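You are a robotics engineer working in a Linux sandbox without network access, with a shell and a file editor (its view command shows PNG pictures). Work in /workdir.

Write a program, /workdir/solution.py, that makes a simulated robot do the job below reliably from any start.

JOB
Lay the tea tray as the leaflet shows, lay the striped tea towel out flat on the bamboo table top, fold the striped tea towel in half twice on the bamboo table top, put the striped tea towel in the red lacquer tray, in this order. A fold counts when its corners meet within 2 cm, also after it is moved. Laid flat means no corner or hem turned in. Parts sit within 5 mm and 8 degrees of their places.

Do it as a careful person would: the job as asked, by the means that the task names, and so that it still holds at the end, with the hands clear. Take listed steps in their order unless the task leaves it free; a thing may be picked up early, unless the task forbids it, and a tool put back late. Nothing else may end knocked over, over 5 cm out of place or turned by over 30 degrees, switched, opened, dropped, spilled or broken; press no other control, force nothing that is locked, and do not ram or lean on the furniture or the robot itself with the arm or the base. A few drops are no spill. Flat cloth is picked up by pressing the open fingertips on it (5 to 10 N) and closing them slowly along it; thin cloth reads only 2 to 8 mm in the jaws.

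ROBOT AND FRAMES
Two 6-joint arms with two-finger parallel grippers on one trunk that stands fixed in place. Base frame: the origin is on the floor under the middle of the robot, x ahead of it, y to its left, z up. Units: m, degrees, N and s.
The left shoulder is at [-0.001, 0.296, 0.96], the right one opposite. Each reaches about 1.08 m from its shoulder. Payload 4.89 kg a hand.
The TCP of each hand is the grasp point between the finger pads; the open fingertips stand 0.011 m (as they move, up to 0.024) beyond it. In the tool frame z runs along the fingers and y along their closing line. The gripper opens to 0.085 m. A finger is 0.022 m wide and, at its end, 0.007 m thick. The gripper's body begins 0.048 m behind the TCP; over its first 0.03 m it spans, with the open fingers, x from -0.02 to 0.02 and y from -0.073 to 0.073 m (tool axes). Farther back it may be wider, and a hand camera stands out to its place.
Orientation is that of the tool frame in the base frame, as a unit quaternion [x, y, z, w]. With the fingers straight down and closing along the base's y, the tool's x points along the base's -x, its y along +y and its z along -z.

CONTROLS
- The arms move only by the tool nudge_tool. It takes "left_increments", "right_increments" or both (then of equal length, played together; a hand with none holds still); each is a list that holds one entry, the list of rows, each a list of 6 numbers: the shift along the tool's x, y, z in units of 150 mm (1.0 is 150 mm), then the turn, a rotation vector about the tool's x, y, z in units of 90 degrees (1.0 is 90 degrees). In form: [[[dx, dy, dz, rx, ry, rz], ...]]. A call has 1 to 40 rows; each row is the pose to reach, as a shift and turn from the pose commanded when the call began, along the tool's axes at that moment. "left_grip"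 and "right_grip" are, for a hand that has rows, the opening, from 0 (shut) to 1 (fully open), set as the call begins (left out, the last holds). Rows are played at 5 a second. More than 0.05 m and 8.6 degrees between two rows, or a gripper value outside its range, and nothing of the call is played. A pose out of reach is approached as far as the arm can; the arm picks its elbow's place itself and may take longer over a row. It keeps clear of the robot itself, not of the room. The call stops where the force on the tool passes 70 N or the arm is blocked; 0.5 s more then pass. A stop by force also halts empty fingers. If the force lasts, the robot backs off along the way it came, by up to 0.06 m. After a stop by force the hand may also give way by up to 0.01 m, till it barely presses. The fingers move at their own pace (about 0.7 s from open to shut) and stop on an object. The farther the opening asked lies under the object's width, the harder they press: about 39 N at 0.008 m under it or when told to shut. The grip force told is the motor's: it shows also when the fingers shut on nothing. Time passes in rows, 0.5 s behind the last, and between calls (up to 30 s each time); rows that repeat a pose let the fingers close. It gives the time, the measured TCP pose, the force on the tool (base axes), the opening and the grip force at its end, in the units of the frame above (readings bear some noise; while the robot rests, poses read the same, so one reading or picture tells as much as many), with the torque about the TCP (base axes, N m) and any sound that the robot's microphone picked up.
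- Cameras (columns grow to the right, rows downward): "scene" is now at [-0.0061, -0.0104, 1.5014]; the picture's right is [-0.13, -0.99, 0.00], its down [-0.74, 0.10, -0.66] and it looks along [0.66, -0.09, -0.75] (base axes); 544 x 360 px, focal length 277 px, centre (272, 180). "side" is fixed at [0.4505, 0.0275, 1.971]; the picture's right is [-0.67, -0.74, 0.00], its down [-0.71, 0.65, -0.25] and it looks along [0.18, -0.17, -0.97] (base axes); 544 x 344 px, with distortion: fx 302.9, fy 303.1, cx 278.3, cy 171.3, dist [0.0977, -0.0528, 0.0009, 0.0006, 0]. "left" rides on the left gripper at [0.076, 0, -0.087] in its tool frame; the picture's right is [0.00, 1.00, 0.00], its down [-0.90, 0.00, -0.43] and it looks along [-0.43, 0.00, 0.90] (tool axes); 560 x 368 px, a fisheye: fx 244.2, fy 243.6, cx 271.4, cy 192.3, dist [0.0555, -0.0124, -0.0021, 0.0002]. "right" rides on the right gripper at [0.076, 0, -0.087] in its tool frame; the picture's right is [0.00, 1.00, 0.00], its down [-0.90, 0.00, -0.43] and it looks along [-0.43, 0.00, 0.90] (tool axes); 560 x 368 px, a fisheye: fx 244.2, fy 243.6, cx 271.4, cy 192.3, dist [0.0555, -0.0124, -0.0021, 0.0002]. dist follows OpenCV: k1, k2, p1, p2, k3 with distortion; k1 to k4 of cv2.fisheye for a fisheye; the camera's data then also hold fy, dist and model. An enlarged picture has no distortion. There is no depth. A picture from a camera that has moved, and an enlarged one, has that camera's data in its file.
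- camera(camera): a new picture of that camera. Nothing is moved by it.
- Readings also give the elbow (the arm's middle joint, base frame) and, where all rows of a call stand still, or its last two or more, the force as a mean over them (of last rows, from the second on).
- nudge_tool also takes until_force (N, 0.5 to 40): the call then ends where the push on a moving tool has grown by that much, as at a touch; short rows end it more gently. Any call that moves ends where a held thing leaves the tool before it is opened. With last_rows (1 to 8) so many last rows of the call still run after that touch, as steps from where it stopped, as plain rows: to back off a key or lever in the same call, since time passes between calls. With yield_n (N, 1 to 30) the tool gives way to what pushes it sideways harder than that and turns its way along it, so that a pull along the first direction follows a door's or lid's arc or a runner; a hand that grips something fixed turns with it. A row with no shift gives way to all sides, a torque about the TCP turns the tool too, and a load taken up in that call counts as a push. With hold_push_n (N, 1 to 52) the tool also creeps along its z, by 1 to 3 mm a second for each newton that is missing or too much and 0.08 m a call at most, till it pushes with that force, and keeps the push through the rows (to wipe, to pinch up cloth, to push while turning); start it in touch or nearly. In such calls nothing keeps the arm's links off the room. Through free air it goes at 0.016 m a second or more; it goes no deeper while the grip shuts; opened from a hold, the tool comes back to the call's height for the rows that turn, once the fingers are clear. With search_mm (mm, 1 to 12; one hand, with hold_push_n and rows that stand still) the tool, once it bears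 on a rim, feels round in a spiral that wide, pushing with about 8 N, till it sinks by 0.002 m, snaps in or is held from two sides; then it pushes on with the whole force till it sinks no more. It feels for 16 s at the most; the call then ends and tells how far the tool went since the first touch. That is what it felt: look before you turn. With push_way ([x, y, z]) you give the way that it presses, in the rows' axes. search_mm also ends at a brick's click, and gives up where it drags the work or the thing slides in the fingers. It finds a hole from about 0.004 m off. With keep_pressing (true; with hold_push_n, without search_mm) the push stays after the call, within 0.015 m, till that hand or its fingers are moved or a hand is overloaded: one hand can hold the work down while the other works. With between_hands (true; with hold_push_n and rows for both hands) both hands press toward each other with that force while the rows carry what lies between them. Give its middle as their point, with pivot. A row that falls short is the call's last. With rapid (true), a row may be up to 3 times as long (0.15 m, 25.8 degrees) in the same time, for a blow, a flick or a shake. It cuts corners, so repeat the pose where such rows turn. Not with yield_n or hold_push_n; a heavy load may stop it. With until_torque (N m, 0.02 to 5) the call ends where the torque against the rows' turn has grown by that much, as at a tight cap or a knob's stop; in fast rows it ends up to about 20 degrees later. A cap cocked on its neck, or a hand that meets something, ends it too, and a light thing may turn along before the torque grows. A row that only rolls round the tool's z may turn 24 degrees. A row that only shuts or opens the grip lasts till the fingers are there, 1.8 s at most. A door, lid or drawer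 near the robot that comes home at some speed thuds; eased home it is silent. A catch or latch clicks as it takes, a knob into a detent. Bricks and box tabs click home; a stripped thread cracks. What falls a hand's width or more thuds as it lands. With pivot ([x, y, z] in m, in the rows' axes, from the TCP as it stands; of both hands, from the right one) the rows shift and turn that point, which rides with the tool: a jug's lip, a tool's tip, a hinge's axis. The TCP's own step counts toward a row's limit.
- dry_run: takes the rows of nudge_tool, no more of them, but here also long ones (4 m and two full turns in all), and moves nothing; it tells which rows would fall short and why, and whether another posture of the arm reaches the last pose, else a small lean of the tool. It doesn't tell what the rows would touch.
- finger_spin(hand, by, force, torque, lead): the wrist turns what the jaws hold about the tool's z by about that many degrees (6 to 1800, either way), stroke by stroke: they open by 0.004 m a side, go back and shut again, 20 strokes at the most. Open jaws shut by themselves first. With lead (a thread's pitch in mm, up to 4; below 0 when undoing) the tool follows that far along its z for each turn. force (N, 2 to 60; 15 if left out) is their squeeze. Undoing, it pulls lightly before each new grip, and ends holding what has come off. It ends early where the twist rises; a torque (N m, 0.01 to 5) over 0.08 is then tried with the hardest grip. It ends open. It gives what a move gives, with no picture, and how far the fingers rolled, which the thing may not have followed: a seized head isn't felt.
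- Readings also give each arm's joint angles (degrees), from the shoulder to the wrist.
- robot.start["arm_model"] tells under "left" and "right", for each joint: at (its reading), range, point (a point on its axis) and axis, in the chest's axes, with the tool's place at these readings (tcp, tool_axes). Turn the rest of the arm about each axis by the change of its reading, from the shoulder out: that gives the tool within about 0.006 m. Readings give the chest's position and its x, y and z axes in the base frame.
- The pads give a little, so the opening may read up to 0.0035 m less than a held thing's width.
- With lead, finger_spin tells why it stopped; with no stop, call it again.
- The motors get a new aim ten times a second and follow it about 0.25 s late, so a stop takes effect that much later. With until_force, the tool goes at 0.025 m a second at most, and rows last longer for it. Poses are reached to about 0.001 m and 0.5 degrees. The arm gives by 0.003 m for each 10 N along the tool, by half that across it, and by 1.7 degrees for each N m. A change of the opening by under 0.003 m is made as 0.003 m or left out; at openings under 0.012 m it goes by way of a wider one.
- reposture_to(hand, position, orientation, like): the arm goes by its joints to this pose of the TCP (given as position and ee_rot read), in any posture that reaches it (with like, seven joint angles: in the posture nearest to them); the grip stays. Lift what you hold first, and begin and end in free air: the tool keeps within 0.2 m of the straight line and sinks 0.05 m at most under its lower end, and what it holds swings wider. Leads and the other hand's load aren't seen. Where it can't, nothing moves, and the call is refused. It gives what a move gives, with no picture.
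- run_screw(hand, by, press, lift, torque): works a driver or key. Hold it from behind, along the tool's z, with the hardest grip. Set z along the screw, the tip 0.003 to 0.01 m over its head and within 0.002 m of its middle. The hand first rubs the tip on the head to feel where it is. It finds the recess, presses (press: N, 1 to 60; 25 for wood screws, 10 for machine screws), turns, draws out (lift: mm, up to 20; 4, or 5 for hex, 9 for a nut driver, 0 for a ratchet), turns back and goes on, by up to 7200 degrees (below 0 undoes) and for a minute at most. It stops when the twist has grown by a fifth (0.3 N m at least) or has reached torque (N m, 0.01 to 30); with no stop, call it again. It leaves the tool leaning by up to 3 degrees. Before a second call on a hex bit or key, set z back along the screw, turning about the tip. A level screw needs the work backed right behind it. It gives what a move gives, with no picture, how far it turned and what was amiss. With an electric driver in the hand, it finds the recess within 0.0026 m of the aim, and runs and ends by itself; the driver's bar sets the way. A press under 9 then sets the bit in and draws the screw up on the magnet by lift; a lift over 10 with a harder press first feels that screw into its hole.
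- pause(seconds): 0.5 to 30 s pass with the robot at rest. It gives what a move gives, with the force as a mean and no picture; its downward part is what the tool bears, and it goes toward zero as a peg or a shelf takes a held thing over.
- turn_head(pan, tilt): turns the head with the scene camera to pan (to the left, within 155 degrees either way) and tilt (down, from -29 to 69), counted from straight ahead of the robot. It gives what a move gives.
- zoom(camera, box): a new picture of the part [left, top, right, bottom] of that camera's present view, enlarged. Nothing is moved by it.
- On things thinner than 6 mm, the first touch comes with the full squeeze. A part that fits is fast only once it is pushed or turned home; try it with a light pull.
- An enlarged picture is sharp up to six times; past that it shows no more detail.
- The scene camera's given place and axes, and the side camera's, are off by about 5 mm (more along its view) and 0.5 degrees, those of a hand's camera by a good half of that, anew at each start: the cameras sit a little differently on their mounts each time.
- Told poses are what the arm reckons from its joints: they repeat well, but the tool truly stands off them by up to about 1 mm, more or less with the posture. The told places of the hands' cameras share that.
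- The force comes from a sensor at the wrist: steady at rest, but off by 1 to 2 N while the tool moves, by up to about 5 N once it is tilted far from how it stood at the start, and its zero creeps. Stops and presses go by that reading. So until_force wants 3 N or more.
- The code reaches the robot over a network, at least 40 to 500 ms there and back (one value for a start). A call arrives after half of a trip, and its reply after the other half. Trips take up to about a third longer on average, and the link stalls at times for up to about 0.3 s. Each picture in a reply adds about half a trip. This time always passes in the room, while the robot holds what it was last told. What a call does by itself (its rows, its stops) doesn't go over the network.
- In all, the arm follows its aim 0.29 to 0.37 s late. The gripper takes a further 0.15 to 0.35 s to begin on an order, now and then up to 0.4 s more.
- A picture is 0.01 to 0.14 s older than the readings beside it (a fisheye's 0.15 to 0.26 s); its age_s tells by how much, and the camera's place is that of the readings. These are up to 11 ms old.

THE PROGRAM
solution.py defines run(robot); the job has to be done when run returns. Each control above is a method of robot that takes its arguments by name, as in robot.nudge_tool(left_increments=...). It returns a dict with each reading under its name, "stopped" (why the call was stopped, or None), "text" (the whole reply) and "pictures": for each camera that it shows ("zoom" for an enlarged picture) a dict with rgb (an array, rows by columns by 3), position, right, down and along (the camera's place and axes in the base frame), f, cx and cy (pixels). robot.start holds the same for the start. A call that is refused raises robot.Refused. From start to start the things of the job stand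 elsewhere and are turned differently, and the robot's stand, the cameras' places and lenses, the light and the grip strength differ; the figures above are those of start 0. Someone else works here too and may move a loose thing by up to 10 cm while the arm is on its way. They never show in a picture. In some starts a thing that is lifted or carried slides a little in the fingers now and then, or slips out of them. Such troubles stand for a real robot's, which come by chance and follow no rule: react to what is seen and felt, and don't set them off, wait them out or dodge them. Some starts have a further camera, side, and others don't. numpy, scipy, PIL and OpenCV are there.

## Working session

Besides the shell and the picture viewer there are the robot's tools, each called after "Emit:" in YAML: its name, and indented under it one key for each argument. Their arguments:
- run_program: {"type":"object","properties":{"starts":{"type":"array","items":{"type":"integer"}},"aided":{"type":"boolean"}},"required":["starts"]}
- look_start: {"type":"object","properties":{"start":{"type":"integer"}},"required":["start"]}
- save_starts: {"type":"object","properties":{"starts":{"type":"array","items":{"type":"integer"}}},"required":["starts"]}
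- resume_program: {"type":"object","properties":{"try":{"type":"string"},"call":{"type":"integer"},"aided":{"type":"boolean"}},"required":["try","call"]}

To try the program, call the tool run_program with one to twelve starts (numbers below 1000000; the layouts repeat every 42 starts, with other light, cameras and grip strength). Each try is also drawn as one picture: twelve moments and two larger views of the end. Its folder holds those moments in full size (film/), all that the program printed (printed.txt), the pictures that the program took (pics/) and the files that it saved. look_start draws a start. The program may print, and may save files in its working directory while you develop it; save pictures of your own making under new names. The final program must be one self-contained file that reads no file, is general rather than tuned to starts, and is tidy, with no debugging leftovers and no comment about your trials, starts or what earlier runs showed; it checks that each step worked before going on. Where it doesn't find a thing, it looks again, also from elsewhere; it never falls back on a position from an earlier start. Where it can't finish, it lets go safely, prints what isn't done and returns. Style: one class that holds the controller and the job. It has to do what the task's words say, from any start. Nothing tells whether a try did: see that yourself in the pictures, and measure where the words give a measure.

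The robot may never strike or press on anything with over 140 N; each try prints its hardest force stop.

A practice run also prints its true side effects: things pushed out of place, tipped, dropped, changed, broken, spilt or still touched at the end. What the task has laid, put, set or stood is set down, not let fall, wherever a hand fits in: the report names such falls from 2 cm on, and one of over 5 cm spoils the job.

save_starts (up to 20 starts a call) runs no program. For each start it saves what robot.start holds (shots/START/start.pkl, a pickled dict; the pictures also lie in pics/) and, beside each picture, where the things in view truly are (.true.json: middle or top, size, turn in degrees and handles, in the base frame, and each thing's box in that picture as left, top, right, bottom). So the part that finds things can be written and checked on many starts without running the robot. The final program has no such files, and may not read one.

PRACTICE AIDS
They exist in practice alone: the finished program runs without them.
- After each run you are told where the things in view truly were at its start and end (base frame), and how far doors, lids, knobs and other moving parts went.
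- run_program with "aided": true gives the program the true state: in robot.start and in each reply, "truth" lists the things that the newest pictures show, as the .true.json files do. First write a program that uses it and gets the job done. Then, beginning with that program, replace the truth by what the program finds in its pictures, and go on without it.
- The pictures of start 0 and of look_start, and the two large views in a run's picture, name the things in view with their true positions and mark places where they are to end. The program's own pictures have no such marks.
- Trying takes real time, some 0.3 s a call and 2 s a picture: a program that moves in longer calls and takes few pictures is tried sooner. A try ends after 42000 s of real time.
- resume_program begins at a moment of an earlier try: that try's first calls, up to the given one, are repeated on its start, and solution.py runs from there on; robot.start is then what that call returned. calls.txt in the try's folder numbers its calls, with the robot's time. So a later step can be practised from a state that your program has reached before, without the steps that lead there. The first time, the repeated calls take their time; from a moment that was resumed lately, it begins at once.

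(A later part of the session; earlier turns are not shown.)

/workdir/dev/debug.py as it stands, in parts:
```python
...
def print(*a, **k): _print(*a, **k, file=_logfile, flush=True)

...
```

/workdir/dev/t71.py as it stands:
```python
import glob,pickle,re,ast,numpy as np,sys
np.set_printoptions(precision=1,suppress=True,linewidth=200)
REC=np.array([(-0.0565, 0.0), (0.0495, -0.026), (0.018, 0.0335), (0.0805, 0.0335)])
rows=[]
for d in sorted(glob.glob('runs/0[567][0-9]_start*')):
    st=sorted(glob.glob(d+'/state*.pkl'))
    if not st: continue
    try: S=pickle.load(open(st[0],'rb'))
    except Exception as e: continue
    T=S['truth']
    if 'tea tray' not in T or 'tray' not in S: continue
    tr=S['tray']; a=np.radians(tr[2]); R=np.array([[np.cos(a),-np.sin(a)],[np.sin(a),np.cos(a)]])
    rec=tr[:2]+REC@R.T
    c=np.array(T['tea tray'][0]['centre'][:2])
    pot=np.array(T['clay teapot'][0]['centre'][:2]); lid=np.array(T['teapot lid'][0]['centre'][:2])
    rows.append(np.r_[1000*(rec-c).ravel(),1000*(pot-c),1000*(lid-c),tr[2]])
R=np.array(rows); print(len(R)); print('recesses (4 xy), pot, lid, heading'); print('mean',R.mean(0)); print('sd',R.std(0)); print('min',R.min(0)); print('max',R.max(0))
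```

```bash
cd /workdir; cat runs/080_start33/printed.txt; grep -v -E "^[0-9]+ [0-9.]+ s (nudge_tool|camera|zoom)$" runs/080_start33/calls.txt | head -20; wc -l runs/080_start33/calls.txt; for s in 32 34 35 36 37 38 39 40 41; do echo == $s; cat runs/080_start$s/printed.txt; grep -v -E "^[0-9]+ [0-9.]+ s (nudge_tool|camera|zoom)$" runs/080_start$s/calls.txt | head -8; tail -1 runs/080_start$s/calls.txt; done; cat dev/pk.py
```

```text
293 runs/080_start33/calls.txt
== 32
Taking the towel anew: the fold came out uneven.
432 1043.4 s nudge_tool
== 34
Taking the towel anew: the fingers got no hold of the towel.
346 846.4 s nudge_tool
== 35
268 700.8 s nudge_tool
== 36
292 833.2 s nudge_tool
== 37
286 751.7 s nudge_tool
== 38
Taking the towel anew: the towel has left the fingers.
518 1472.1 s nudge_tool
== 39
273 688.3 s nudge_tool
== 40
388 1143.7 s nudge_tool
== 41
270 667.8 s nudge_tool
# usage: pk.py cols width RUN_START:lo-hi ...   (pictures of unaided runs)
exec(open('/workdir/dev/util.py').read())
a=sys.argv; w=int(a[2]); L=[]
for spec in a[3:]:
    r,g=spec.split(':'); lo,hi=map(int,(g.split('-')*2)[:2])
    L+=[f for f in sorted(glob.glob(f'/workdir/runs/{r.replace("_","_start")}/pics/*.png'),key=lambda f:int(f.split('/')[-1].split('_')[0])) if lo<=int(f.split('/')[-1].split('_')[0])<=hi and 'zoom' in f]
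def im(f):
    x=np.array(Image.open(f).convert('RGB')); return cv2.resize(x,(w,w*x.shape[0]//x.shape[1]),interpolation=cv2.INTER_AREA)
montage([im(f) for f in L],'view/m.jpg',int(a[1]),1,[f.split('start')[-1][:-9].replace('/pics','') for f in L])
```

```bash
cd /workdir; cat src/40_ctrl.py; cat src/90_run.py
```

```text
class TeaJob:
    """The controller and the job. A step that can't be done raises RuntimeError."""

    def __init__(self, robot):
        self.robot = robot
        self.first = self.now = robot.start
        chest = np.array(robot.start["chest position"])
        self.arm = {h: arm_chain(robot.start["arm_model"][h], chest) for h in HANDS}
        self.mount = {h: np.zeros(6) for h in HANDS}
        self.wall = None
        self.front = None
        self.back = None
        self.tray = None
        self.seated = {}
        self.red_tray = None
        self.lane = None

    # ---------------------------------------------------------------- moving

    def call(self, name, **arguments):
        reply = getattr(self.robot, name)(**arguments)
        if "left_position" in reply:
            self.now = reply
        return reply

    def frame(self, hand):
        return np.array(self.now[hand + "_position"]), Rotation.from_quat(self.now[hand + "_ee_rot"]).as_matrix()

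    def at(self, hand):
        return pose_of(*self.frame(hand))

    def tip(self, hand):
        tcp, R = self.frame(hand)
        return tcp + fingertip(self.opening(hand)) * R[:, 2]

    def opening(self, hand):
        return self.now[hand + "_gripper_width"]

    def joints(self, hand):
        return np.array(self.now[hand + "_joint angles"])[self.arm[hand]["keep"]]

    def posture(self, hand, p):
        """The joint angles at a pose; None if it is out of reach."""
        arm = self.arm[hand]
        seed = arm["at"].copy()
        seed[-1] += np.sign(arm["axis"][-1][2]) * (p[3] - pose_of(arm["tcp"], arm["axes"])[3])
        return inverse(arm, p, seed)

    def gap_between(self, poses):
        """How far the two arms stay from each other at their poses."""
        a, b = (np.vstack([arm_balls(self.arm[h], self.posture(h, p)),
                           np.pad(p[:3] + hand_hull(PINCH) @ axes(p).T, ((0, 0), (0, 1)))]) for h, p in poses.items())
        return (norm(a[:, None, :3] - b[:, :3]) - a[:, 3:] - b[:, 3]).min()

    def wall_room(self, hand, p, opening=OPEN):
        """How far arm and hand stay from the wall at a pose; None if it is out of reach."""
        arm, joints = self.arm[hand], self.posture(hand, p)
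        if joints is None:
            return None
        if self.wall is None:
            return np.inf
        points = forward(arm, joints)[2]
        if (points[4, ::2] < TRUNK).all() or norm(points[4] - self.arm[OTHER[hand]]["point"][0]) < SHOULDER_ROOM:
            return None
        return min((points[2:, 1] - LINK_RADII).min(), (p[:3] + hand_hull(opening) @ axes(p).T)[:, 1].min()) - self.wall

    def possible(self, hand, p, opening=OPEN, margin=WALL_MARGIN):
        room = self.wall_room(hand, p, opening)
        return room is not None and room >= margin

    def leaned(self, hand, spot, yaw=0.0, lean=(0.0, 0.0), opening=OPEN):
        """A pose with the fingertips at a spot, leaning as little more as reach and wall require."""
        outward = unit(spot[:2] - self.arm[hand]["point"][0][:2])
        more = [d * way for d in range(5, 61, 5) for way in (outward, -Y[:2], unit(outward - Y[:2]), -outward)]
        for extra in [np.zeros(2)] + more:
            p = tip_pose(spot, yaw, lean + extra, opening)
            if self.possible(hand, p, opening):
                return p
        raise RuntimeError(f"the {hand} hand can't reach {np.round(spot, 2)}")

    def move(self, paths, speed=0.22, turn=38.0, grip=None, hold=0, **options):
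        """Leads one or both hands through lists of poses; tells why they were stopped, or None."""
        knots = {h: np.vstack([self.at(h), path]) for h, path in paths.items()}
        seconds = 1e-3
        for k in knots.values():
            d = np.diff(k, axis=0)
            swing = np.hypot(d[:, 3], norm(d[:, 4:])) + 0.3 * np.minimum(np.abs(d[:, 3]), norm(d[:, 4:]))
            seconds = np.maximum(seconds, np.maximum(norm(d[:, :3]) / speed, swing / turn))
        times = vec(0, np.cumsum(seconds))
        count = int(np.ceil(times[-1] * 5))
        steps = np.ones(1) if times[-1] < 0.1 else vec(0.5, np.ones(count - 1), 0.5)
        moments = np.cumsum(vec(steps, np.zeros(hold))) / steps.sum() * times[-1]
        rows = {h: np.stack([np.interp(moments, times, c) for c in k.T], 1) for h, k in knots.items()}
        return self.play(rows, grip, **options)

    def play(self, rows, grip=None, **options):
        for hand, poses in rows.items():
            limit = min(0.002, (self.wall_room(hand, self.at(hand), self.opening(hand)) or 0) - 0.002)
            rooms = [self.wall_room(hand, p, self.opening(hand)) for p in poses[::-3]]
            if any(room is not None and room < limit for room in rooms):
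                raise RuntimeError(f"the {hand} arm's way leads into the wall")
        count = len(next(iter(rows.values())))
        for part in np.array_split(np.arange(count), int(np.ceil(count / 40))):
            arguments = dict(options)
            for hand, poses in rows.items():
                tcp, R = self.frame(hand)
                arguments[hand + "_increments"] = [[
                    vec((p[:3] - tcp) @ R / 0.15, rotvec(R.T @ axes(p)) / (np.pi / 2)).tolist() for p in poses[part]]]
                if grip is not None:
                    arguments[hand + "_grip"] = float(np.clip(grip / OPEN, 0, 1))
            stopped = self.call("nudge_tool", **arguments)["stopped"]
            if stopped:
                return stopped
            if not options and any(norm((self.at(h) - poses[part[-1]])[:3]) > 0.025 for h, poses in rows.items()):
                return "out of reach"
        return None

    def go(self, hand, *path, **how):
        return self.move({hand: path}, **how)

    def shifted(self, hand, by):
        return self.at(hand) + vec(by, 0, 0, 0)

    def set_grip(self, hands, opening, **how):
        return self.move({h: [self.at(h)] for h in hands}, grip=opening, **how)

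    # ---------------------------------------------------------------- looking

    def look(self, hand, at=None, radius=None):
        """A picture from a hand's camera; with a point and a radius, an enlarged one of that spot."""
        tcp, R = self.frame(hand)
        if at is None:
            pic = self.call("camera", camera=hand)["pictures"][hand]
        else:
            pic = self.call("zoom", camera=hand, box=self.zoom_box(hand, at, radius))["pictures"]["zoom"]
        pic = remounted(pic, self.mount[hand])
        ahead = [b for b in self.arm_blocks(OTHER[hand]) if ((b - pic["position"]) @ pic["along"]).min() > 0.02]
        pic["mask"] = unhidden(pic, [*(tcp + finger_blocks(self.opening(hand)) @ R.T), *ahead])
        pic["tone"] = toned(pic["rgb"], pic["mask"])
        return pic

    def arm_blocks(self, hand):
        tcp, R = self.frame(hand)
        hull = hand_hull(self.opening(hand))
        ball = [vec(np.cos(up) * towards(a), np.sin(up)) for a in range(0, 360, 45) for up in (-1, 0, 1)]
        return [*(tcp + finger_blocks(self.opening(hand)) @ R.T), tcp + hull[hull[:, 2] < -0.069] @ R.T,
                *(b[:3] + 1.1 * b[3] * np.array(ball) for b in arm_balls(self.arm[hand], self.joints(hand)))]

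    def zoom_box(self, hand, at, radius):
        first, (tcp, R) = self.first, self.frame(hand)
        wide = first["pictures"][hand]
        spot = first[hand + "_position"] + Rotation.from_quat(first[hand + "_ee_rot"]).apply((at - tcp) @ R)
        size = np.array(wide["rgb"].shape[1::-1])
        half = np.clip(wide["f"] * np.arctan(radius / norm(spot - wide["position"])), 35, size[1] / 2)
        middle = np.clip(project(wide, spot), half, size - half)
        return [int(v) for v in vec(middle - half, middle + half)]


def run(robot):
    TeaJob(robot).work()
```

```bash
cd /workdir; sed -n 1,330p src/60_cloth.py
```

```text
    # ---------------------------------------------------------------- handling cloth

    def rest(self, hand):
        spot = vec(self.front + 0.05, self.wall + 0.54 + 0.35 * SIDE[hand], 1.0)
        if norm(self.tip(hand) - spot) > 0.03:
            self.travel({hand: self.leaned(hand, spot)})

    def look_down(self, centre, height, radius):
        """An enlarged picture of a spot on the table, from the right camera that high over it."""
        self.rest("left")
        spot = vec(centre[0] + 0.076 - 0.1 * height, centre[1], TABLE + height - 0.1)
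        self.travel({"right": self.leaned("right", spot)}, TABLE + 0.11, grip=OPEN)
        return self.look("right", vec(centre, TABLE), radius)

    def survey(self):
        """The towel as it lies; if it isn't on the free strip, it is sought round about."""
        for x, y in ((0.2, 0.03), (0.25, 0.22), (0.3, -0.15), (0.1, 0.1)):
            centre = vec(self.front + x, self.lane + y)
            view = towel_view(self.look_down(centre, 0.47, 0.31), centre, 0.31, self.front, self.back)
            if covered(view) > 0.08:
                return view
        raise RuntimeError("the towel was not found")

    def find_red_tray(self):
        """Finds the red tray, and the middle of the free strip between it and the tea tray."""
        for x, y in ((0.22, 0.68), (0.15, 0.66), (0.3, 0.68), (0.22, 0.6)):
            centre = vec(self.front + x, self.wall + y)
            found = find_red_tray(self.look_down(centre, 0.45, 0.31), centre)
            if found:
                middle, turn = self.red_tray = found
                self.lane = (self.tray[1] + TRAY_HALF[0] + middle[1] - np.abs(towards(90 - turn)) @ RED_TRAY / 2) / 2
                return found
        raise RuntimeError("the red tray was not found")

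    def obstacles(self):
        """How high things stand that the fingers must keep off; beyond the table's edge they can't press."""
        points = map_points()
        rim = np.abs(depth_in(self.red_tray, points) - 0.003) < 0.003
        low = np.maximum(RED_RIM * rim, 0.004 * (points[..., 0] < self.front - 0.012))
        return widened(np.maximum(self.fixtures(), TABLE + low), 0.007)

    def pinch_pose(self, hand, spot, ridge, yaw=0.0, tilt=0.0, opening=PINCH, askew=0):
        """The pose that pinches up a ridge with that heading, as near to a yaw and a tilt as can be, or None."""
        ground, yaw = self.obstacles(), yaw + wrap(ridge - yaw, 180)
        swept = np.vstack([hand_hull(width) for width in np.linspace(0, opening, 3)])
        changes = [(turn, more) for turn in range(-askew, askew + 1, 15) for more in range(-40, 41, 10)
                   if abs(tilt + more) < 46 and abs(yaw + turn) < 170]
        for turn, more in sorted(changes, key=lambda change: np.hypot(1.5 * change[0], change[1])):
            lean = towards(yaw + turn) * (tilt + more)
            place = spot + towards(ridge) * 0.012 * abs(turn) / 45 + 0.008 * unit(lean)
            p = tip_pose(vec(place, TABLE + 0.002), yaw + turn, lean, opening)
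            hull = p[:3] + swept @ axes(p).T
            if ((hull[:, 2] > map_height(ground, hull)).all() and self.possible(hand, above(p, 0.03), opening)
                    and self.posture(hand, above(p, 0.03))[2] < CRAMPED):
                return p
        return None

    def corner_pose(self, hand, tip, along, inward, yaw):
        """The pose that pinches a ridge along one hem of a corner, or else in some other way."""
        for ridge, across in ((along, inward), (inward, along)):
            p = self.pinch_pose(hand, tip + 0.018 * ridge + 0.03 * across, heading(ridge), yaw)
            if p is not None:
                return p
        return self.end_pose(hand, tip, unit(along + inward), yaw)

    def end_pose(self, hand, tip, inward, yaw):
        """The pose that gathers up an end of the towel, whatever its shape."""
        return self.pinch_pose(hand, tip + 0.028 * inward, heading(inward), yaw, 10, askew=45)

    def can_take(self, poses):
        return all(p is not None for p in poses.values()) and self.gap_between(poses) > 0.015

    def hover(self, poses, opening):
        if any(p is None for p in poses.values()):
            raise RuntimeError("the towel lies where the fingers can't get at it")
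        self.travel({h: above(p, 0.03) for h, p in poses.items()}, TABLE + 0.1, grip=opening)

    def press(self, poses, force, **how):
        self.move({h: [above(p, 0.002)] for h, p in poses.items()}, speed=0.05)
        self.set_grip(poses, None, hold=6, hold_push_n=force, **how)

    def lift_off(self, hands, by=0.05 * Z, speed=0.1):
        self.move({h: [self.in_reach(h, self.shifted(h, by))] for h in hands}, speed)

    def ease_off(self, hands):
        """Lifts fingertips that have pressed on cloth, slowly, so that it doesn't cling to them."""
        self.lift_off(hands, 0.014 * Z, speed=0.007)
        self.lift_off(hands, 0.03 * Z)

    def let_go(self, hands):
        self.set_grip(hands, 0.05, hold=4)
        self.lift_off(hands)

    def pinch(self, poses, opening=PINCH):
        """Presses the open fingertips on the cloth, shuts them along it and lifts it a little.
        A hand that gets none tries again; if one loses it, it is laid back."""
        self.hover(poses, opening)
        empty = poses
        for _ in range(2):
            self.press(empty, 8)
            self.set_grip(empty, 0, hold=5, hold_push_n=8)
            empty = {h: p for h, p in empty.items() if h not in self.holding()}
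            if not empty:
                self.lift_off(poses, speed=0.12)
                break
            self.move({h: [above(p, 0.012)] for h, p in empty.items()}, speed=0.05, hold=1)
            self.set_grip(empty, opening, hold=3)
        if set(poses) <= set(self.holding()):
            return
        self.move({h: [above(p, 0.012)] for h, p in poses.items()}, speed=0.05, hold=1)
        self.let_go(poses)
        raise RuntimeError("the fingers got no hold of the towel")

    def holding(self, layers=1):
        return [h for h in HANDS if layers * LAYER < self.opening(h) < 0.018]

    def carry(self, paths, speed=0.2, **how):
        stopped = self.move(paths, speed, **how)
        if set(paths) - set(self.holding()):
            raise RuntimeError("the towel has left the fingers")
        if stopped and "until_force" not in how:
            raise RuntimeError(f"the towel was held up ({stopped})")

    def side_by_side(self, track, span, yaws):
        return {h: [self.leaned(h, spot + SIDE[h] * span / 2 * Y, yaws[h], opening=0) for spot in track] for h in HANDS}

    def hang_taut(self, spot, longest, yaws):
        """Lifts the towel between both hands and draws it taut; tells how far apart they then are."""
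        apart = self.tip("left") - self.tip("right")
        span = np.clip(norm(apart), 0.14, longest) - 0.015
        halfway = (apart + span * Y) / 2
        bulge = pose((span * unit(halfway) - halfway) / 2)
        self.carry({h: [(self.at(h) + end) / 2 + SIDE[h] * bulge, end]
                    for h, (end,) in self.side_by_side([spot], span, yaws).items()}, hold=2)
        self.carry(self.side_by_side([spot], longest, yaws), speed=0.008 + (longest - span) / 25, until_force=3.5)
        return self.tip("left")[1] - self.tip("right")[1] - 0.005

    def put_towel_down(self):
        """Lays whatever hangs in the fingers in a streak on the free strip, and lets go."""
        hands = self.holding()
        if not hands:
            return
        for hand in set(HANDS) - set(hands):
            self.let_go([hand])
            self.rest(hand)
        middle = np.mean([self.tip(h) for h in hands], axis=0)
        depth = min(0.26, 0.71 - self.front) if "left" in hands else 0.26
        streak = -vec(depth, STREAK[hands[0]] if len(hands) == 1 else 0, 0)
        end = vec(self.front + 0.11, self.lane + 0.56 * streak[1], TABLE + 0.015)
        track = laying_track(end, unit(streak), norm(streak), 0)
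        lifted = [vec(spot[:2], TABLE + (0.48 if len(hands) == 1 else 0.35)) for spot in (middle, track[0])]
        self.move({h: [self.leaned(h, spot + (self.tip(h) - middle) * (1, 1, 0), self.at(h)[3], opening=0)
                       for spot in (*lifted, *track)] for h in hands}, speed=0.15)
        self.let_go(hands)

    def recover(self, trouble):
        """Frees the hands after a step has failed, and looks for the red tray unless the towel hides it."""
        print(f"Taking the towel anew: {trouble}.")
        self.put_towel_down()
        with contextlib.suppress(RuntimeError):
            self.find_red_tray()

    # ---------------------------------------------------------------- spreading the towel

    def spread_towel(self, lying):
        """Looks at the towel and works on it, again and again till it lies flat; gives its corners."""
        done, allowed = [lying], STANDING
        for _ in range(30):
            view = self.survey()
            sheet = lies_as(view, TOWEL, 0.012, 0.035)
            gaps = np.zeros(4) if sheet is None else corner_gaps(view, sheet)
            curled = np.flatnonzero(gaps > (max(0.0077, 0.0005 * len(done)) if done[-1] == "stroked" else CURLED))
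            standing = sheet is not None and self.seeming_jut(sheet[1]) > allowed
            if sheet is not None and len(curled) == 0 and not standing:
                return sheet
            allowed += 0.008 * standing
            try:
                if done[-1] == "doubled":
                    self.put_leaflet_back(view)
                if len(curled) and done[-1] != "stroked" and not standing:
                    done.append("stroked")
                    for k in curled:
                        self.stroke_out(sheet, k, 0.022 + 2 * gaps[k])
                else:
                    done.append(self.open_further(view, done, turn_over=sheet is not None))
            except RuntimeError as trouble:
                done.append("shaken")
                self.recover(trouble)
        raise RuntimeError("the towel would not lie flat")

    def seeming_jut(self, corner):
        """How far the far right corner seems to jut out from low over the towel, as it does if it stands up."""
        yaw = -65
        spot = vec(corner - 0.075 * towards(yaw), TABLE + 0.045)
        self.travel({"right": self.leaned("right", spot, yaw, 35 * towards(yaw))}, TABLE + 0.11, grip=OPEN)
        return reach_beyond(self.look("right", vec(corner, TABLE), 0.06), corner, self.back)

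    def put_leaflet_back(self, view):
        """If the towel has dragged the leaflet into the free strip, pushes its foot back to where it stood."""
        paper = view["points"][view["paper"] & (view["points"][..., 1] > self.lane - 0.13)]
        if paper[:, 0].min(initial=np.inf) > self.back - 0.025:
            return
        foot = paper[paper[:, 0].argmin()]
        start, end = (self.leaned("right", vec(x, foot[1] - 0.025, TABLE + 0.006), opening=0)
                      for x in (foot[0] - 0.03, self.back - 0.008))
        self.hover({"right": start}, 0)
        self.go("right", start, end, until_force=8)
        self.lift_off(["right"], 0.04 * (Z - X))

    def open_further(self, view, done, turn_over):
        """Takes the towel by the best hold that it offers and lays it anew; tells how it was laid.
        The edge that trailed last is the cleanest; taken by its near edge, the towel is drawn in face down."""
        drawn = done[-1] == "drawn"
        ends = edge_ends(view, -X if drawn or turn_over else X) if lies_open(view) else None
        whole = ends and norm(ends["left"][0] - ends["right"][0]) > TOWEL[1] - (0.05 if drawn else 0.025)
        if whole and drawn:
            self.lay_flat(self.take_edge(ends))
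            return "flat"
        if whole and done[-5:].count("flat") < 2:
            yaws = self.take_edge(ends)
        else:
            yaws = done[-1] == "doubled" and self.take_short_edge(view)
        if yaws:
            self.draw_over_edge(yaws)
            return "drawn"
        if done[-1] == "doubled":
            ends_free = covered(view) > 0.56 and done[-2] != "doubled"
        else:
            ends_free = (done[-1] in ("heaped", "drawn") or done[-4:] == 2 * ["shaken", "trailed"]
                         or extent(view) > (0.38 if done[-1] == "folded" else 0.34))
        if ends_free and self.take_ends(view, slant=(0, 0.15, -0.15)[done.count("doubled") % 3]):
            self.lay_doubled()
            return "doubled"
        trailed = done[-1] in ("doubled", "shaken")
        if trailed:
            self.take_outermost(view, 45 if done[-1] == "shaken" else 90 * (-1) ** len(done), 0.01)
        else:
            self.take_top_layer(view)
        self.put_towel_down()
        return "trailed" if trailed else "shaken"

    def take_outermost(self, view, way, inset):
        """Pinches the towel with one hand, as far out toward a heading as can be, that far inside its outline."""
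        depth = VIEW_STEP * ndimage.distance_transform_edt(view["towel"])
        cloth = view["points"][depth > min(inset, 0.8 * depth.max())][:, :2]
        for spot in cloth[np.argsort(-cloth @ towards(way))][::150]:
            hand = "left" if spot[1] > self.lane + (0.23 if spot[0] < self.front + 0.15 else 0.15) else "right"
            p = self.pinch_pose(hand, spot, way, askew=90)
            if p is not None:
                self.rest(OTHER[hand])
                self.pinch({hand: p})
                return hand
        raise RuntimeError("the towel lies where it can't be pinched")

    def take_top_layer(self, view):
        """Pinches one layer alone if it can, so that the folds fall open when it is lifted."""
        for way in (135, 45, -45) if covered(view) > 0.4 else (45, 135, -45):
            if self.holding():
                self.let_go(self.holding())
            if self.opening(self.take_outermost(view, way, 0.035)) < 0.0028:
                return

    def take_ends(self, view, slant):
        """Pinches two ends of the towel that lie far apart, whatever its shape; tells whether it could.
        The slant favours one diagonal, so that a hem that was caught doubled hangs free the next time."""
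        line, own = outline(view)
        line = line[own & (line[:, 0] > self.front + 0.015)]
        if len(line) == 0:
            return False
        pairs = [{h: end_of(view, line, SIDE[h] * towards(way)) for h in HANDS} for way in range(30, 166, 15)]
        spans = np.array([ends["left"][0] - ends["right"][0] for ends in pairs])
        for k in np.argsort(slant * spans[:, 0] - norm(spans), kind="stable"):
            turn = wrap(heading(spans[k]) - 90)
            poses = {h: self.end_pose(h, *pairs[k][h], np.clip(turn - 75 * SIDE[h], -100, 100)) for h in HANDS}
            if abs(turn) < 95 and self.can_take(poses):
                self.pinch(poses)
                return True
        return False

    def lay_doubled(self):
        """Lays the towel down doubled along the line between the hands, so that a corner trails."""
        yaws, depth = {h: -90 * SIDE[h] for h in HANDS}, TOWEL.prod() / norm(TOWEL)
        track = laying_track(vec(self.front + 0.07, self.lane, TABLE + 0.015), -X, depth, 0.05)
        span = self.hang_taut(track[0] + (-0.08, 0.06, 0.07), norm(TOWEL) - 0.05, yaws)
        # A wide span passes left of the tea tray, and ends right of a red tray that stands near the edge.
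        back = np.interp(self.red_tray[0][0] - self.front, (0.22, 0.26), (2, 1))
        aside = max(span / 2 - 0.16, 0) * (1 - back * LAYING ** 2)
        self.carry(self.side_by_side(track + np.outer(aside, Y), span, yaws), speed=0.15)
        self.let_go(HANDS)

    def take_short_edge(self, view):
        """Pinches a corner and the far end of its short edge; gives the yaws that square it up, or None."""
        for hand, tip, along, inward, end in short_edges(view):
            turn = wrap(-90 * SIDE[hand] - heading(along))
            yaws = {h: np.clip(-45 * SIDE[h] - turn, -70, 70) for h in HANDS}
            poses = {hand: self.corner_pose(hand, tip, inward, along, yaws[hand]),
                     OTHER[hand]: self.end_pose(OTHER[hand], *end, yaws[OTHER[hand]])}
            if abs(turn) < 110 and self.can_take(poses):
                self.pinch(poses)
                return {h: np.clip(p[3] + turn, -140, 140) for h, p in poses.items()}
        return None

    def take_edge(self, ends):
        """Pinches both corners of an edge; gives the hands' yaws that square it up."""
        for order in (1, -1):
            poses = {h: self.corner_pose(h, tip, *hems[::order], -89 * SIDE[h]) for h, (tip, *hems) in ends.items()}
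            if self.can_take(poses):
                self.pinch(poses)
                return {h: poses[h][3] + wrap(-90 * SIDE[h] - heading(end[1])) for h, end in ends.items()}
        raise RuntimeError("the towel's edge lies where the hands can't get at it")

    def draw_over_edge(self, yaws):
        """Lets the towel hang in front of the table and draws it in over the edge, which smooths it."""
        edge = vec(self.front, self.lane, TABLE)
        span = self.hang_taut(edge + (0.1, 0, 0.37), TOWEL[1] - 0.03, yaws)
        track = edge + [(-0.05, 0, 0.36), (-0.05, 0, 0.15), (0.06, 0, 0.04), (0.2, 0, 0.025), (0.345, 0, 0.015)]
        self.carry(self.side_by_side(track, span, yaws), speed=0.15)
        self.let_go(HANDS)

    def lay_flat(self, yaws):
        """Lays the towel out toward the robot, lets the held hem unroll over the table's edge and slides it in."""
        edge = vec(self.front, self.lane, TABLE)
        track = [*laying_track(edge + (0.04, 0, 0.02), -X, 0.3, 0.04), edge + (-0.008, 0, 0.018)]
        span = self.hang_taut(edge + (0.25, 0, 0.36), TOWEL[1] - 0.03, yaws)
        self.carry(self.side_by_side([track[0] + 0.03 * Z], span, yaws), speed=0.12, hold=3)
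        self.carry(self.side_by_side(track, span, yaws), speed=0.15, hold=1)
        self.let_go(HANDS)
        poses = {h: self.leaned(h, edge + (0.34, 0.11 * SIDE[h], 0.001), -60 * SIDE[h], opening=0) - pose(0.09 * X)
                 for h in HANDS}
```

```bash
cd /workdir; sed -n 330,600p src/60_cloth.py; cat runs/080_start33/calls.txt | awk '{printf "%s:%s%s ", $1,$2,substr($4,1,1)}'; ls runs/080_start33/pics | grep png | tr '\n' ' '; ls runs/080_start33/film
```

```text
                 for h in HANDS}
        self.hover(poses, 0)
        self.press(poses, 5)
        room = min(0.08, self.back - self.front - 0.318)
        self.move({h: [self.shifted(h, room * X)] for h in HANDS}, speed=0.05, hold=2, hold_push_n=5)
        self.ease_off(HANDS)

    def stroke_out(self, sheet, k, length, folded=False):
        """Strokes a corner outward with the shut fingertips, while the other hand holds the towel down."""
        hand, other = HANDS if k > 1 else HANDS[::-1]
        top, inset, lean = (TABLE + 0.0045, 0.04, 15) if folded else (TABLE + 0.001, 0.06, 0)
        outward = unit(unit(sheet[k] - sheet[k - 1]) + unit(sheet[k] - sheet[k - 3]))
        corner = self.leaned(hand, vec(sheet[k], top + 0.0035), wrap(heading(outward) + 90, 180), opening=0)
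        start, end = (corner - pose(vec(inside * outward, 0)) for inside in (length, 0.006))
        pin = self.leaned(other, vec(sheet[k - 2] + inset * outward, top), -60 * SIDE[other], lean * outward, 0)
        self.hover({hand: start, other: pin}, 0)
        self.press({other: pin}, 7, keep_pressing=True)
        self.go(hand, start, speed=0.04, hold=2)
        self.go(hand, end, speed=0.02, hold=1)
        self.set_grip([hand], None, hold=6, hold_push_n=6)
        self.ease_off(HANDS)

    # ---------------------------------------------------------------- folding the towel

    def first_fold(self, sheet):
        """Pinches the towel at both ends of its middle line and lifts it till the halves hang together.
        They are drawn in over the table's edge, behind fingertips that lean like a brush."""
        ends = {"left": sheet[2:].mean(0) + (0.003, 0), "right": sheet[:2].mean(0) + (0.0025, 0)}
        ridge = unit(ends["left"] - ends["right"])
        self.pinch({h: self.pinch_pose(h, ends[h] - 0.02 * SIDE[h] * ridge, heading(ridge), -90 * SIDE[h], 0, CREASE)
                    for h in HANDS}, CREASE)
        span, edge = norm(self.tip("left") - self.tip("right")) - 0.001, vec(self.front, self.lane, TABLE)
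        track = ((0.18, 0.19, 0), (-0.06, 0.2, 0), (-0.06, 0.08, 0),
                 (0.04, 0.035, 10), (0.12, 0.02, 25), (0.2, 0.006, BRUSH))
        paths = {h: [self.leaned(h, edge + (x, SIDE[h] * span / 2, z), -90 * SIDE[h], -lean * X[:2], 0)
                     for x, z, lean in track] for h in HANDS}
        self.carry({h: path[:2] for h, path in paths.items()}, speed=0.12, hold=3)
        self.carry({h: path[2:] for h, path in paths.items()}, speed=0.1)
        self.slip_off(HANDS, 0.03 * (Z + X))
        return self.folded(HALVED)

    def slide(self, spot, yaw, track):
        """Presses open fingertips on the towel at a spot, and leads them through places and turns.
        They hold it best when they stand upright."""
        track = np.vstack([vec(spot, 0), track])
        for hand, tilt in (("left", 0), ("right", 0), ("left", 10), ("left", 20)):
            path = [tip_pose(vec(x, y, TABLE + 0.005), yaw + turn, tilt * towards(yaw + turn), OPEN)
                    for x, y, turn in track]
            if all(self.possible(hand, above(p, 0.03)) for p in path):
                break
        self.rest(OTHER[hand])
        self.hover({hand: path[0]}, OPEN)
        self.press({hand: path[0]}, 9)
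        sunk = self.at(hand)[2] - path[0][2]
        self.go(hand, *(above(p, sunk) for p in path[1:]), speed=0.05, turn=25, hold=1, hold_push_n=9)
        self.ease_off([hand])

    def turn_to_edge(self, sheet, size, sense, side):
        """Gives the folded towel a quarter turn, and slides it till its near end juts over the table's edge.
        Yields its corners when it lies so; if that end is missed, it is slid there anew."""
        turn = 90 + 92 * sense - heading(sheet[2:].sum(0) - sheet[:2].sum(0))
        lengths = norm(sheet[[2, 3]] - sheet[[1, 0]])[::-sense, None]
        track = ((0.16, self.lane, 0.33), (0.18, self.lane, 0.67), (0.17, side, 1))
        self.slide(sheet.mean(0), -25 - 45 * sense, [(self.front + x, y, share * turn) for x, y, share in track])
        sheet = self.folded(size, slack=0.03, blunt=0.016)
        for tolerance in (0.005, 0.007, 0.01, 0.013):
            end, turn = sheet[[0, 3]].mean(0), -heading(sheet[1] + sheet[2] - sheet[0] - sheet[3])
            self.slide(end + 0.07 * towards(-turn), -turn, [(self.front + 0.069 - JUT, side, turn)])
            sheet = self.jutting(size, lengths)
            if np.abs(sheet[[0, 3], 0] + JUT - self.front).max() < tolerance:
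                yield sheet
                sheet = self.jutting(size, lengths)
        raise RuntimeError("the towel's end could not be taken at the table's edge")

    def jutting(self, size, lengths):
        """The towel's corners at the table's edge. The near ones droop, so they are reckoned from the far ones."""
        sheet = self.folded(size, slack=0.04, blunt=0.04)
        sheet[[0, 3]] = sheet[[1, 2]] + lengths * unit(sheet[0] + sheet[3] - sheet[1] - sheet[2])
        return sheet

    def scoop_poses(self, hand, widest, side, best, leaning, lower=-1):
        """The poses that lead the lower finger down beside a jutting corner, under it, and up with it."""
        for lean, way in [(leaning - less, best - SIDE[hand] * off) for less in (0, 5) for off in range(0, 19, 2)]:
            # A hand that has to lean over the table keeps its knuckle above it.
            poses, deepest = [], -0.01 if abs(way) > 92 else -np.inf
            for inside, height, share in SCOOPING:
                spot, opening = vec(self.front, side - inside * SIDE[hand], TABLE + max(height, deepest)), share * widest
                p = pose(spot, way + 90 * lower, lean * towards(way))
                p = p - pose(axes(p) @ (0, lower * opening / 2, fingertip(opening)))
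                hull = p[:3] + hand_hull(opening) @ axes(p).T
                lowest = hull[hull[:, 2] < TABLE + 0.003]
                poses.append(p + pose((self.front - 0.002 - lowest[:, 0].max()) * X))
            if all(self.possible(hand, p, PINCH) for p in [above(poses[0], 0.06), *poses]):
                return poses
        raise RuntimeError(f"the {hand} hand can't reach under the towel's end")

    def scoop(self, corners, widest, layers):
        """Takes jutting corners by their faces, and tells whether it got them with all their layers.
        One hand shuts before the other, which might else draw the cloth out of it."""
        poses = {h: self.scoop_poses(h, widest, *how) for h, how in corners.items()}
        self.travel({h: way[0] for h, way in poses.items()}, TABLE + 0.1, grip=widest)
        for hands, stage in [(poses, k) for k in range(1, 6)] + [([h], k) for h in poses for k in (6, 7)]:
            step, share = {h: [poses[h][stage]] for h in hands}, SCOOPING[stage][2]
            # Cloth that settles between the closing fingers may stop a move once.
            if all(self.move(step, 0.05, grip=share * widest, hold=1 if share else 3) for _ in range(2)):
                raise RuntimeError("a hand was stopped at the table's edge")
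        if set(poses) <= set(self.holding(layers)):
            return True
        self.move({h: [way[3], way[0]] for h, way in poses.items()}, 0.03, grip=widest)
        return False

    def second_fold(self, sheet, skew):
        """Takes one end of the towel by its corners and turns it over like a page, then smooths the loose corners.
        The skew is how much longer one diagonal of the flat towel was; the outermost corner is then another one."""
        for sheet in self.turn_to_edge(sheet, HALVED[::-1], -1, self.lane + 0.04):
            corners = {"left": sheet[3] - (0, 0.006), "right": sheet[0]}
            if self.scoop({h: (corner[1], *SCOOP[h]) for h, corner in corners.items()}, 0.066, layers=2):
                break
        half, paths = (self.tip("left")[1] - self.tip("right")[1]) / 2 - 0.001, {}
        for hand, (way, lean) in SCOOP.items():
            start = self.tip(hand) - 0.003 * SIDE[hand] * Y
            end = vec(sheet[1:3].mean(0) + SIDE[hand] * half * unit(sheet[2] - sheet[1]), TABLE + 0.006)
            end[:2] += corners[hand][0] - start[0] + 0.006 + 0.45 * skew, -0.0025
            held, last = vec(way - 90, lean * towards(way)), vec(TURNED[hand], 0, -BRUSH * SIDE[hand])
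            paths[hand] = [self.leaned(hand, start + share * (end - start) + (0, -SIDE[hand] * slack, height), yaw, lean, 0)
                           for share, height, rolled, slack, flatter in PAGE
                           for yaw, *lean in [held + rolled * (last - held) - flatter * SIDE[hand] * Z]]
        self.carry(paths, speed=0.1, hold=1)
        self.set_grip(HANDS, 0.02, hold=4)
        self.move({h: [self.shifted(h, (0, 0.032 * SIDE[h], 0.008))] for h in HANDS}, speed=0.05)
        self.stroke_out(self.folded(QUARTERED[::-1], blunt=(0.013, 0.016, 0.025, 0.013)), 2, 0.052, folded=True)
        return self.folded(QUARTERED[::-1], blunt=(0.013, 0.016, 0.013, 0.013))

    def slip_off(self, hands, by):
        """Opens the fingers just enough to leave a fold lying, and draws them away."""
        self.move({h: [self.shifted(h, 0.007 * Z)] for h in hands}, speed=0.01, grip=0.022, hold=4)
        self.lift_off(hands, by, speed=0.06)

    def folded(self, size, **tolerances):
        sheet = lies_as(self.survey(), size, **tolerances)
        if sheet is None:
            raise RuntimeError("the fold came out uneven")
        return sheet

    def put_in_tray(self, sheet):
        """Takes the folded towel where its corners meet and draws it low over the rim, so that it never hangs.
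        It trails like a cart, and so comes square in the tray at the end of a pull along the diagonal."""
        for sheet in self.turn_to_edge(sheet, QUARTERED, 1, self.lane):
            self.find_red_tray()
            self.rest("right")
            if self.scoop({"left": (sheet[3, 1], -45, 40, 1)}, OPEN, layers=4):
                break
        middle, turn = self.red_tray
        yaw, goal = self.at("left")[3], vec(middle, TABLE) + rot(Z, turn) @ (0.05, 0.068, 0.013)
        spots, swings = min((trailing_track(self.tip("left"), goal, turn + way) for way in range(38, 58, 2)),
                            key=lambda track: abs(track[1][-1] - turn + 87))
        path = [self.leaned("left", spot, yaw + swing, BRUSH * towards(yaw + swing - 90), 0)
                for spot, swing in zip(spots, swings)]
        self.carry({"left": path}, speed=0.06, turn=25, hold=1)
        self.slip_off(["left"], vec(0.025 * towards(turn + 45), 0.035))
        self.settle_in_tray()

    def settle_in_tray(self):
        """Sees that the towel lies folded within the tray, and slides it to the middle if it hangs over the rim."""
        for _ in range(3):
            middle = self.red_tray[0]
            pic = self.look_down(middle - (0, 0.08), 0.45, 0.25)
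            view = towel_view(pic, middle, 0.2, self.front, height=RED_FLOOR + 0.004)
            sheet = lies_as(view, QUARTERED[::-1], blunt=(0.013, 0.016, 0.0085, 0.013), over=(0.007, 0.012))
            if sheet is None:
                break
            middle, turn = self.red_tray = find_red_tray(pic, middle) or self.find_red_tray()
            if depth_in(self.red_tray, sheet).min() > -0.003:
                return
            spin = turn + 90 - heading(sheet[2:].sum(0) - sheet[:2].sum(0))
            self.slide(sheet.mean(0), 0, [vec(middle + 0.008 * unit(middle - sheet.mean(0)), spin)])
        raise RuntimeError("the towel came to lie untidily in the tray")

    # ---------------------------------------------------------------- the job

    def put_towel_away(self):
        self.find_red_tray()
        for lying in ["heaped"] + 9 * ["folded"]:
            try:
                flat = self.spread_towel(lying)
                skew = norm(flat[0] - flat[2]) - norm(flat[1] - flat[3])
                return self.put_in_tray(self.second_fold(self.first_fold(flat), skew))
            except RuntimeError as trouble:
                self.recover(trouble)
            if self.now["time_s"] > PATIENCE:
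                break
        raise RuntimeError("the towel would not stay neatly folded")

    def work(self):
        """Does the steps in their order; where one can't be finished, lets go and says what isn't done."""
        steps = (("finding the table and the tea tray", self.find_workplace, self.put_part_down),
                 ("laying the tea tray", self.lay_tea_tray, self.put_part_down),
                 ("spreading and folding the towel into the red tray", self.put_towel_away, self.put_towel_down),
                 ("seeing that the tea tray is still laid", self.lay_tea_tray, self.put_part_down))
        troubles = (RuntimeError, self.robot.Refused)
        for number, (_, step, let_go) in enumerate(steps):
            try:
                step()
            except troubles as trouble:
                print(f"Stopped, as {trouble}. Not done: {'; '.join(name for name, _, _ in steps[number:])}.")
                with contextlib.suppress(*troubles):
                    let_go()
                break
        for hand in HANDS if self.tray is not None else ():
            with contextlib.suppress(*troubles):
                self.rest(hand)
1:2.1n 2:3.4n 3:3.5c 4:5.2n 5:5.3c 6:9.2n 7:9.3z 8:12.8n 9:13.0z 10:16.4n 11:16.6z 12:20.0n 13:20.1c 14:22.8n 15:23.0z 16:28.1n 17:28.3z 18:29.4n 19:32.3n 20:34.7n 21:40.3n 22:41.5n 23:45.2n 24:46.6n 25:48.8n 26:48.9z 27:53.2n 28:53.3c 29:56.3n 30:56.4z 31:62.0n 32:62.2z 33:63.6n 34:65.4n 35:67.6n 36:73.7n 37:74.9n 38:78.5n 39:79.9n 40:82.0n 41:82.2z 42:86.2n 43:86.4c 44:89.3n 45:89.4z 46:93.6n 47:93.7z 48:95.2n 49:97.4n 50:99.6n 51:106.8n 52:108.0n 53:111.6n 54:113.0n 55:115.1n 56:115.3z 57:118.0n 58:118.1c 59:121.0n 60:121.1z 61:124.6n 62:124.8z 63:126.2n 64:128.4n 65:130.8n 66:138.1n 67:139.2n 68:142.9n 69:144.5n 70:146.7n 71:146.8z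 72:149.3n 73:149.4c 74:152.3n 75:152.5z 76:157.0n 77:157.2z 78:158.6n 79:160.6n 80:162.8n 81:168.7n 82:169.9n 83:173.4n 84:174.8n 85:176.9n 86:177.1z 87:180.2n 88:180.3c 89:183.0n 90:183.1z 91:186.8n 92:186.9z 93:188.9n 94:192.5n 95:192.7z 96:195.0n 97:195.1z 98:200.5n 99:202.1n 100:204.3n 101:211.0n 102:212.6n 103:215.4n 104:222.7n 105:227.1n 106:229.7n 107:231.3n 108:235.2n 109:239.0n 110:239.2z 111:243.5n 112:245.1n 113:247.3n 114:254.0n 115:255.6n 116:259.0n 117:261.1n 118:267.5n 119:270.2n 120:271.8n 121:276.6n 122:279.4n 123:279.6z 124:284.4n 125:286.0n 126:288.2n 127:295.0n 128:296.6n 129:299.9n 130:302.6n 131:305.4n 132:310.4n 133:313.0n 134:314.6n 135:317.4n 136:319.0n 137:321.2n 138:324.2n 139:327.4n 140:328.8n 141:332.5n 142:335.5n 143:335.7z 144:339.6n 145:339.7z 146:345.2n 147:346.8n 148:349.0n 149:351.1n 150:354.3n 151:356.6n 152:359.8n 153:361.2n 154:364.4n 155:367.5n 156:367.6z 157:371.5n 158:371.7z 159:378.6n 160:380.2n 161:382.4n 162:385.8n 163:387.4n 164:392.4n 165:397.6n 166:400.8n 167:402.6n 168:406.9n 169:411.3n 170:411.5z 171:414.6n 172:418.4n 173:420.0n 174:422.1n 175:427.1n 176:430.3n 177:431.7n 178:435.5n 179:438.5n 180:438.6z 181:441.7n 182:445.3n 183:446.9n 184:449.1n 185:451.3n 186:454.4n 187:455.8n 188:459.4n 189:462.4n 190:462.6z 191:465.7n 192:469.3n 193:470.9n 194:473.0n 195:474.2n 196:477.4n 197:478.8n 198:482.4n 199:485.4n 200:485.5z 201:488.6n 202:492.2n 203:493.8n 204:496.0n 205:497.1n 206:500.3n 207:501.7n 208:505.3n 209:508.3n 210:508.4z 211:515.2n 212:517.2n 213:519.2n 214:521.0n 215:522.6n 216:524.1n 217:525.5n 218:527.1n 219:528.5n 220:530.1n 221:536.7n 222:539.6n 223:541.4n 224:545.0n 225:551.2n 226:551.3z 227:554.8n 228:556.4n 229:558.6n 230:560.8n 231:564.3n 232:566.5n 233:569.7n 234:571.1n 235:574.5n 236:577.7n 237:577.8z 238:580.9n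 239:584.5n 240:586.1n 241:588.3n 242:593.3n 243:595.9n 244:597.3n 245:601.0n 246:604.0n 247:604.2z 248:607.3n 249:611.1n 250:612.6n 251:614.8n 252:618.2n 253:620.9n 254:622.3n 255:626.1n 256:629.1n 257:629.2z 258:632.3n 259:635.9n 260:637.5n 261:639.7n 262:640.9n 263:644.0n 264:645.4n 265:649.2n 266:652.2n 267:652.3z 268:654.7n 269:654.8z 270:658.7n 271:662.1n 272:664.1n 273:665.8n 274:667.4n 275:669.1n 276:670.7n 277:672.3n 278:673.7n 279:675.3n 280:680.7n 281:685.9n 282:688.9n 283:690.7n 284:694.3n 285:698.1n 286:698.2z 287:701.5n 288:701.7c 289:704.5n 290:704.6z 291:708.3n 292:708.5z 293:711.6n 000_left.png 000_right.png 000_scene.png 000_side.png 003_right.png 006_right.png 008_zoom.png 011_zoom.png 013_zoom.png 016_right.png 018_zoom.png 021_zoom.png 033_zoom.png 036_right.png 038_zoom.png 041_zoom.png 053_zoom.png 056_right.png 058_zoom.png 061_zoom.png 073_zoom.png 075_right.png 078_zoom.png 080_zoom.png 092_zoom.png 094_right.png 096_zoom.png 099_zoom.png 109_zoom.png 112_right.png 114_zoom.png 116_zoom.png 120_zoom.png 122_zoom.png 139_zoom.png 154_zoom.png 178_zoom.png 180_zoom.png 192_zoom.png 194_zoom.png 208_zoom.png 219_zoom.png 230_zoom.png 241_zoom.png 252_zoom.png 270_zoom.png 281_zoom.png 292_zoom.png 303_zoom.png 314_zoom.png 316_zoom.png 334_zoom.png 336_right.png 338_zoom.png 340_zoom.png 00_0s.png
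01_28s.png
02_68s.png
03_94s.png
04_121s.png
05_157s.png
06_227s.png
07_284s.png
08_354s.png
09_445s.png
10_613s.png
11_712s.png
```

```bash
cd /workdir; python3 - <<'E'
import numpy as np
for s in range(32,42):
    L=[l.split() for l in open(f'runs/080_start{s}/calls.txt')]
    t=np.array([float(l[1]) for l in L]); d=np.diff(np.r_[0,t])
    # press = 1.6 then 2.2, print the call after
    out=[(i+3,round(d[i+2],1)) for i in range(90,len(d)-2) if 1.45<d[i]<1.75 and 2.0<d[i+1]<2.35 and L[i+2][3]=='nudge_tool']
    print(s,' '.join(f'{a}:{b}' for a,b in out))
E
grep -h STOP runs/079*/log.txt | cut -c1-200 | sort | uniq | head -30
```

```text
32 
33 101:6.7 114:6.7 127:6.8 138:3.0 149:2.1 162:3.4 175:5.0 185:2.2 195:1.2 205:1.1 230:2.2 242:5.0 252:3.4 262:1.2
34 101:6.7 141:6.7 167:3.5 180:6.7 191:2.9 202:4.5 260:2.1 285:2.1 307:3.3
35 110:7.0
36 
37 114:7.0 127:3.7 138:3.1 173:3.2 197:5.1 244:5.1
38 167:3.2 189:6.9 202:7.0 395:2.4 443:1.6
39 113:6.9 126:6.9 139:3.7 150:3.1 161:2.3 174:6.9 187:5.0 197:2.5 222:2.3 234:4.9 244:3.5
40 
41 101:6.8 114:6.9 127:6.8 138:3.1 149:2.2 157:2.2 170:6.8 183:5.0 193:2.2 218:2.2 230:5.2 240:3.4
[134|294s|667] STOP stopped in row 4 (right hand): the held thing left the tool; the commanded pose is now the measured one
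[152|344s|836] STOP stopped in row 3 (left hand): the held thing left the tool; the commanded pose is now the measured one
[166|379s|948] STOP stopped in row 4 (left hand): the held thing left the tool; the commanded pose is now the measured one
[177|418s|1000] STOP stopped in row 9 (left hand): the held thing left the tool; the commanded pose is now the measured one
[190|440s|1034] STOP stopped in row 10 (left hand): the held thing left the tool; the commanded pose is now the measured one
[202|490s|1102] STOP stopped in row 10 (left hand): the held thing left the tool; the commanded pose is now the measured one
[215|541s|1461] STOP stopped in row 9 (left hand): the held thing left the tool; the commanded pose is now the measured one
[230|535s|1470] STOP stopped in row 10 (left hand): the held thing left the tool; the commanded pose is now the measured one
[240|561s|1420] STOP stopped in row 12 (left hand): the held thing left the tool; the commanded pose is now the measured one
[245|622s|1571] STOP stopped in row 10 (left hand): the held thing left the tool; the commanded pose is now the measured one
[250|586s|1485] STOP stopped in row 12 (left hand): the held thing left the tool; the commanded pose is now the measured one
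[264|648s|1789] STOP stopped in row 2 (right hand): the force on the tool passed its limit at 81 N (the readings are from after the stop); the commanded pose is now the measured one
[265|672s|1800] STOP stopped in row 11 (left hand): the held thing left the tool; the commanded pose is now the measured one
[272|669s|1588] STOP stopped in row 12 (left hand): the held thing left the tool; the commanded pose is now the measured one
[290|680s|1807] STOP stopped in row 12 (left hand): the held thing left the tool; the commanded pose is now the measured one
[295|754s|1917] STOP stopped in row 12 (left hand): the held thing left the tool; the commanded pose is now the measured one
[302|703s|1839] STOP stopped in row 23 (left hand): the held thing left the tool; the commanded pose is now the measured one
[305|781s|1972] STOP stopped in row 11 (left hand): the held thing left the tool; the commanded pose is now the measured one
[350|868s|2305] STOP stopped in row 10 (left hand): the held thing left the tool; the commanded pose is now the measured one
[354|944s|2390] STOP stopped in row 11 (left hand): the held thing left the tool; the commanded pose is now the measured one
[363|883s|2679] STOP stopped in row 1 (right hand): the force on the tool passed its limit at 70 N (the readings are from after the stop); the commanded pose is now the measured one
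[385|924s|2568] STOP stopped in row 18 (left hand): the held thing left the tool; the commanded pose is now the measured one
[400|997s|2602] STOP stopped in row 12 (left hand): the held thing left the tool; the commanded pose is now the measured one
[410|1023s|2651] STOP stopped in row 12 (left hand): the held thing left the tool; the commanded pose is now the measured one
```

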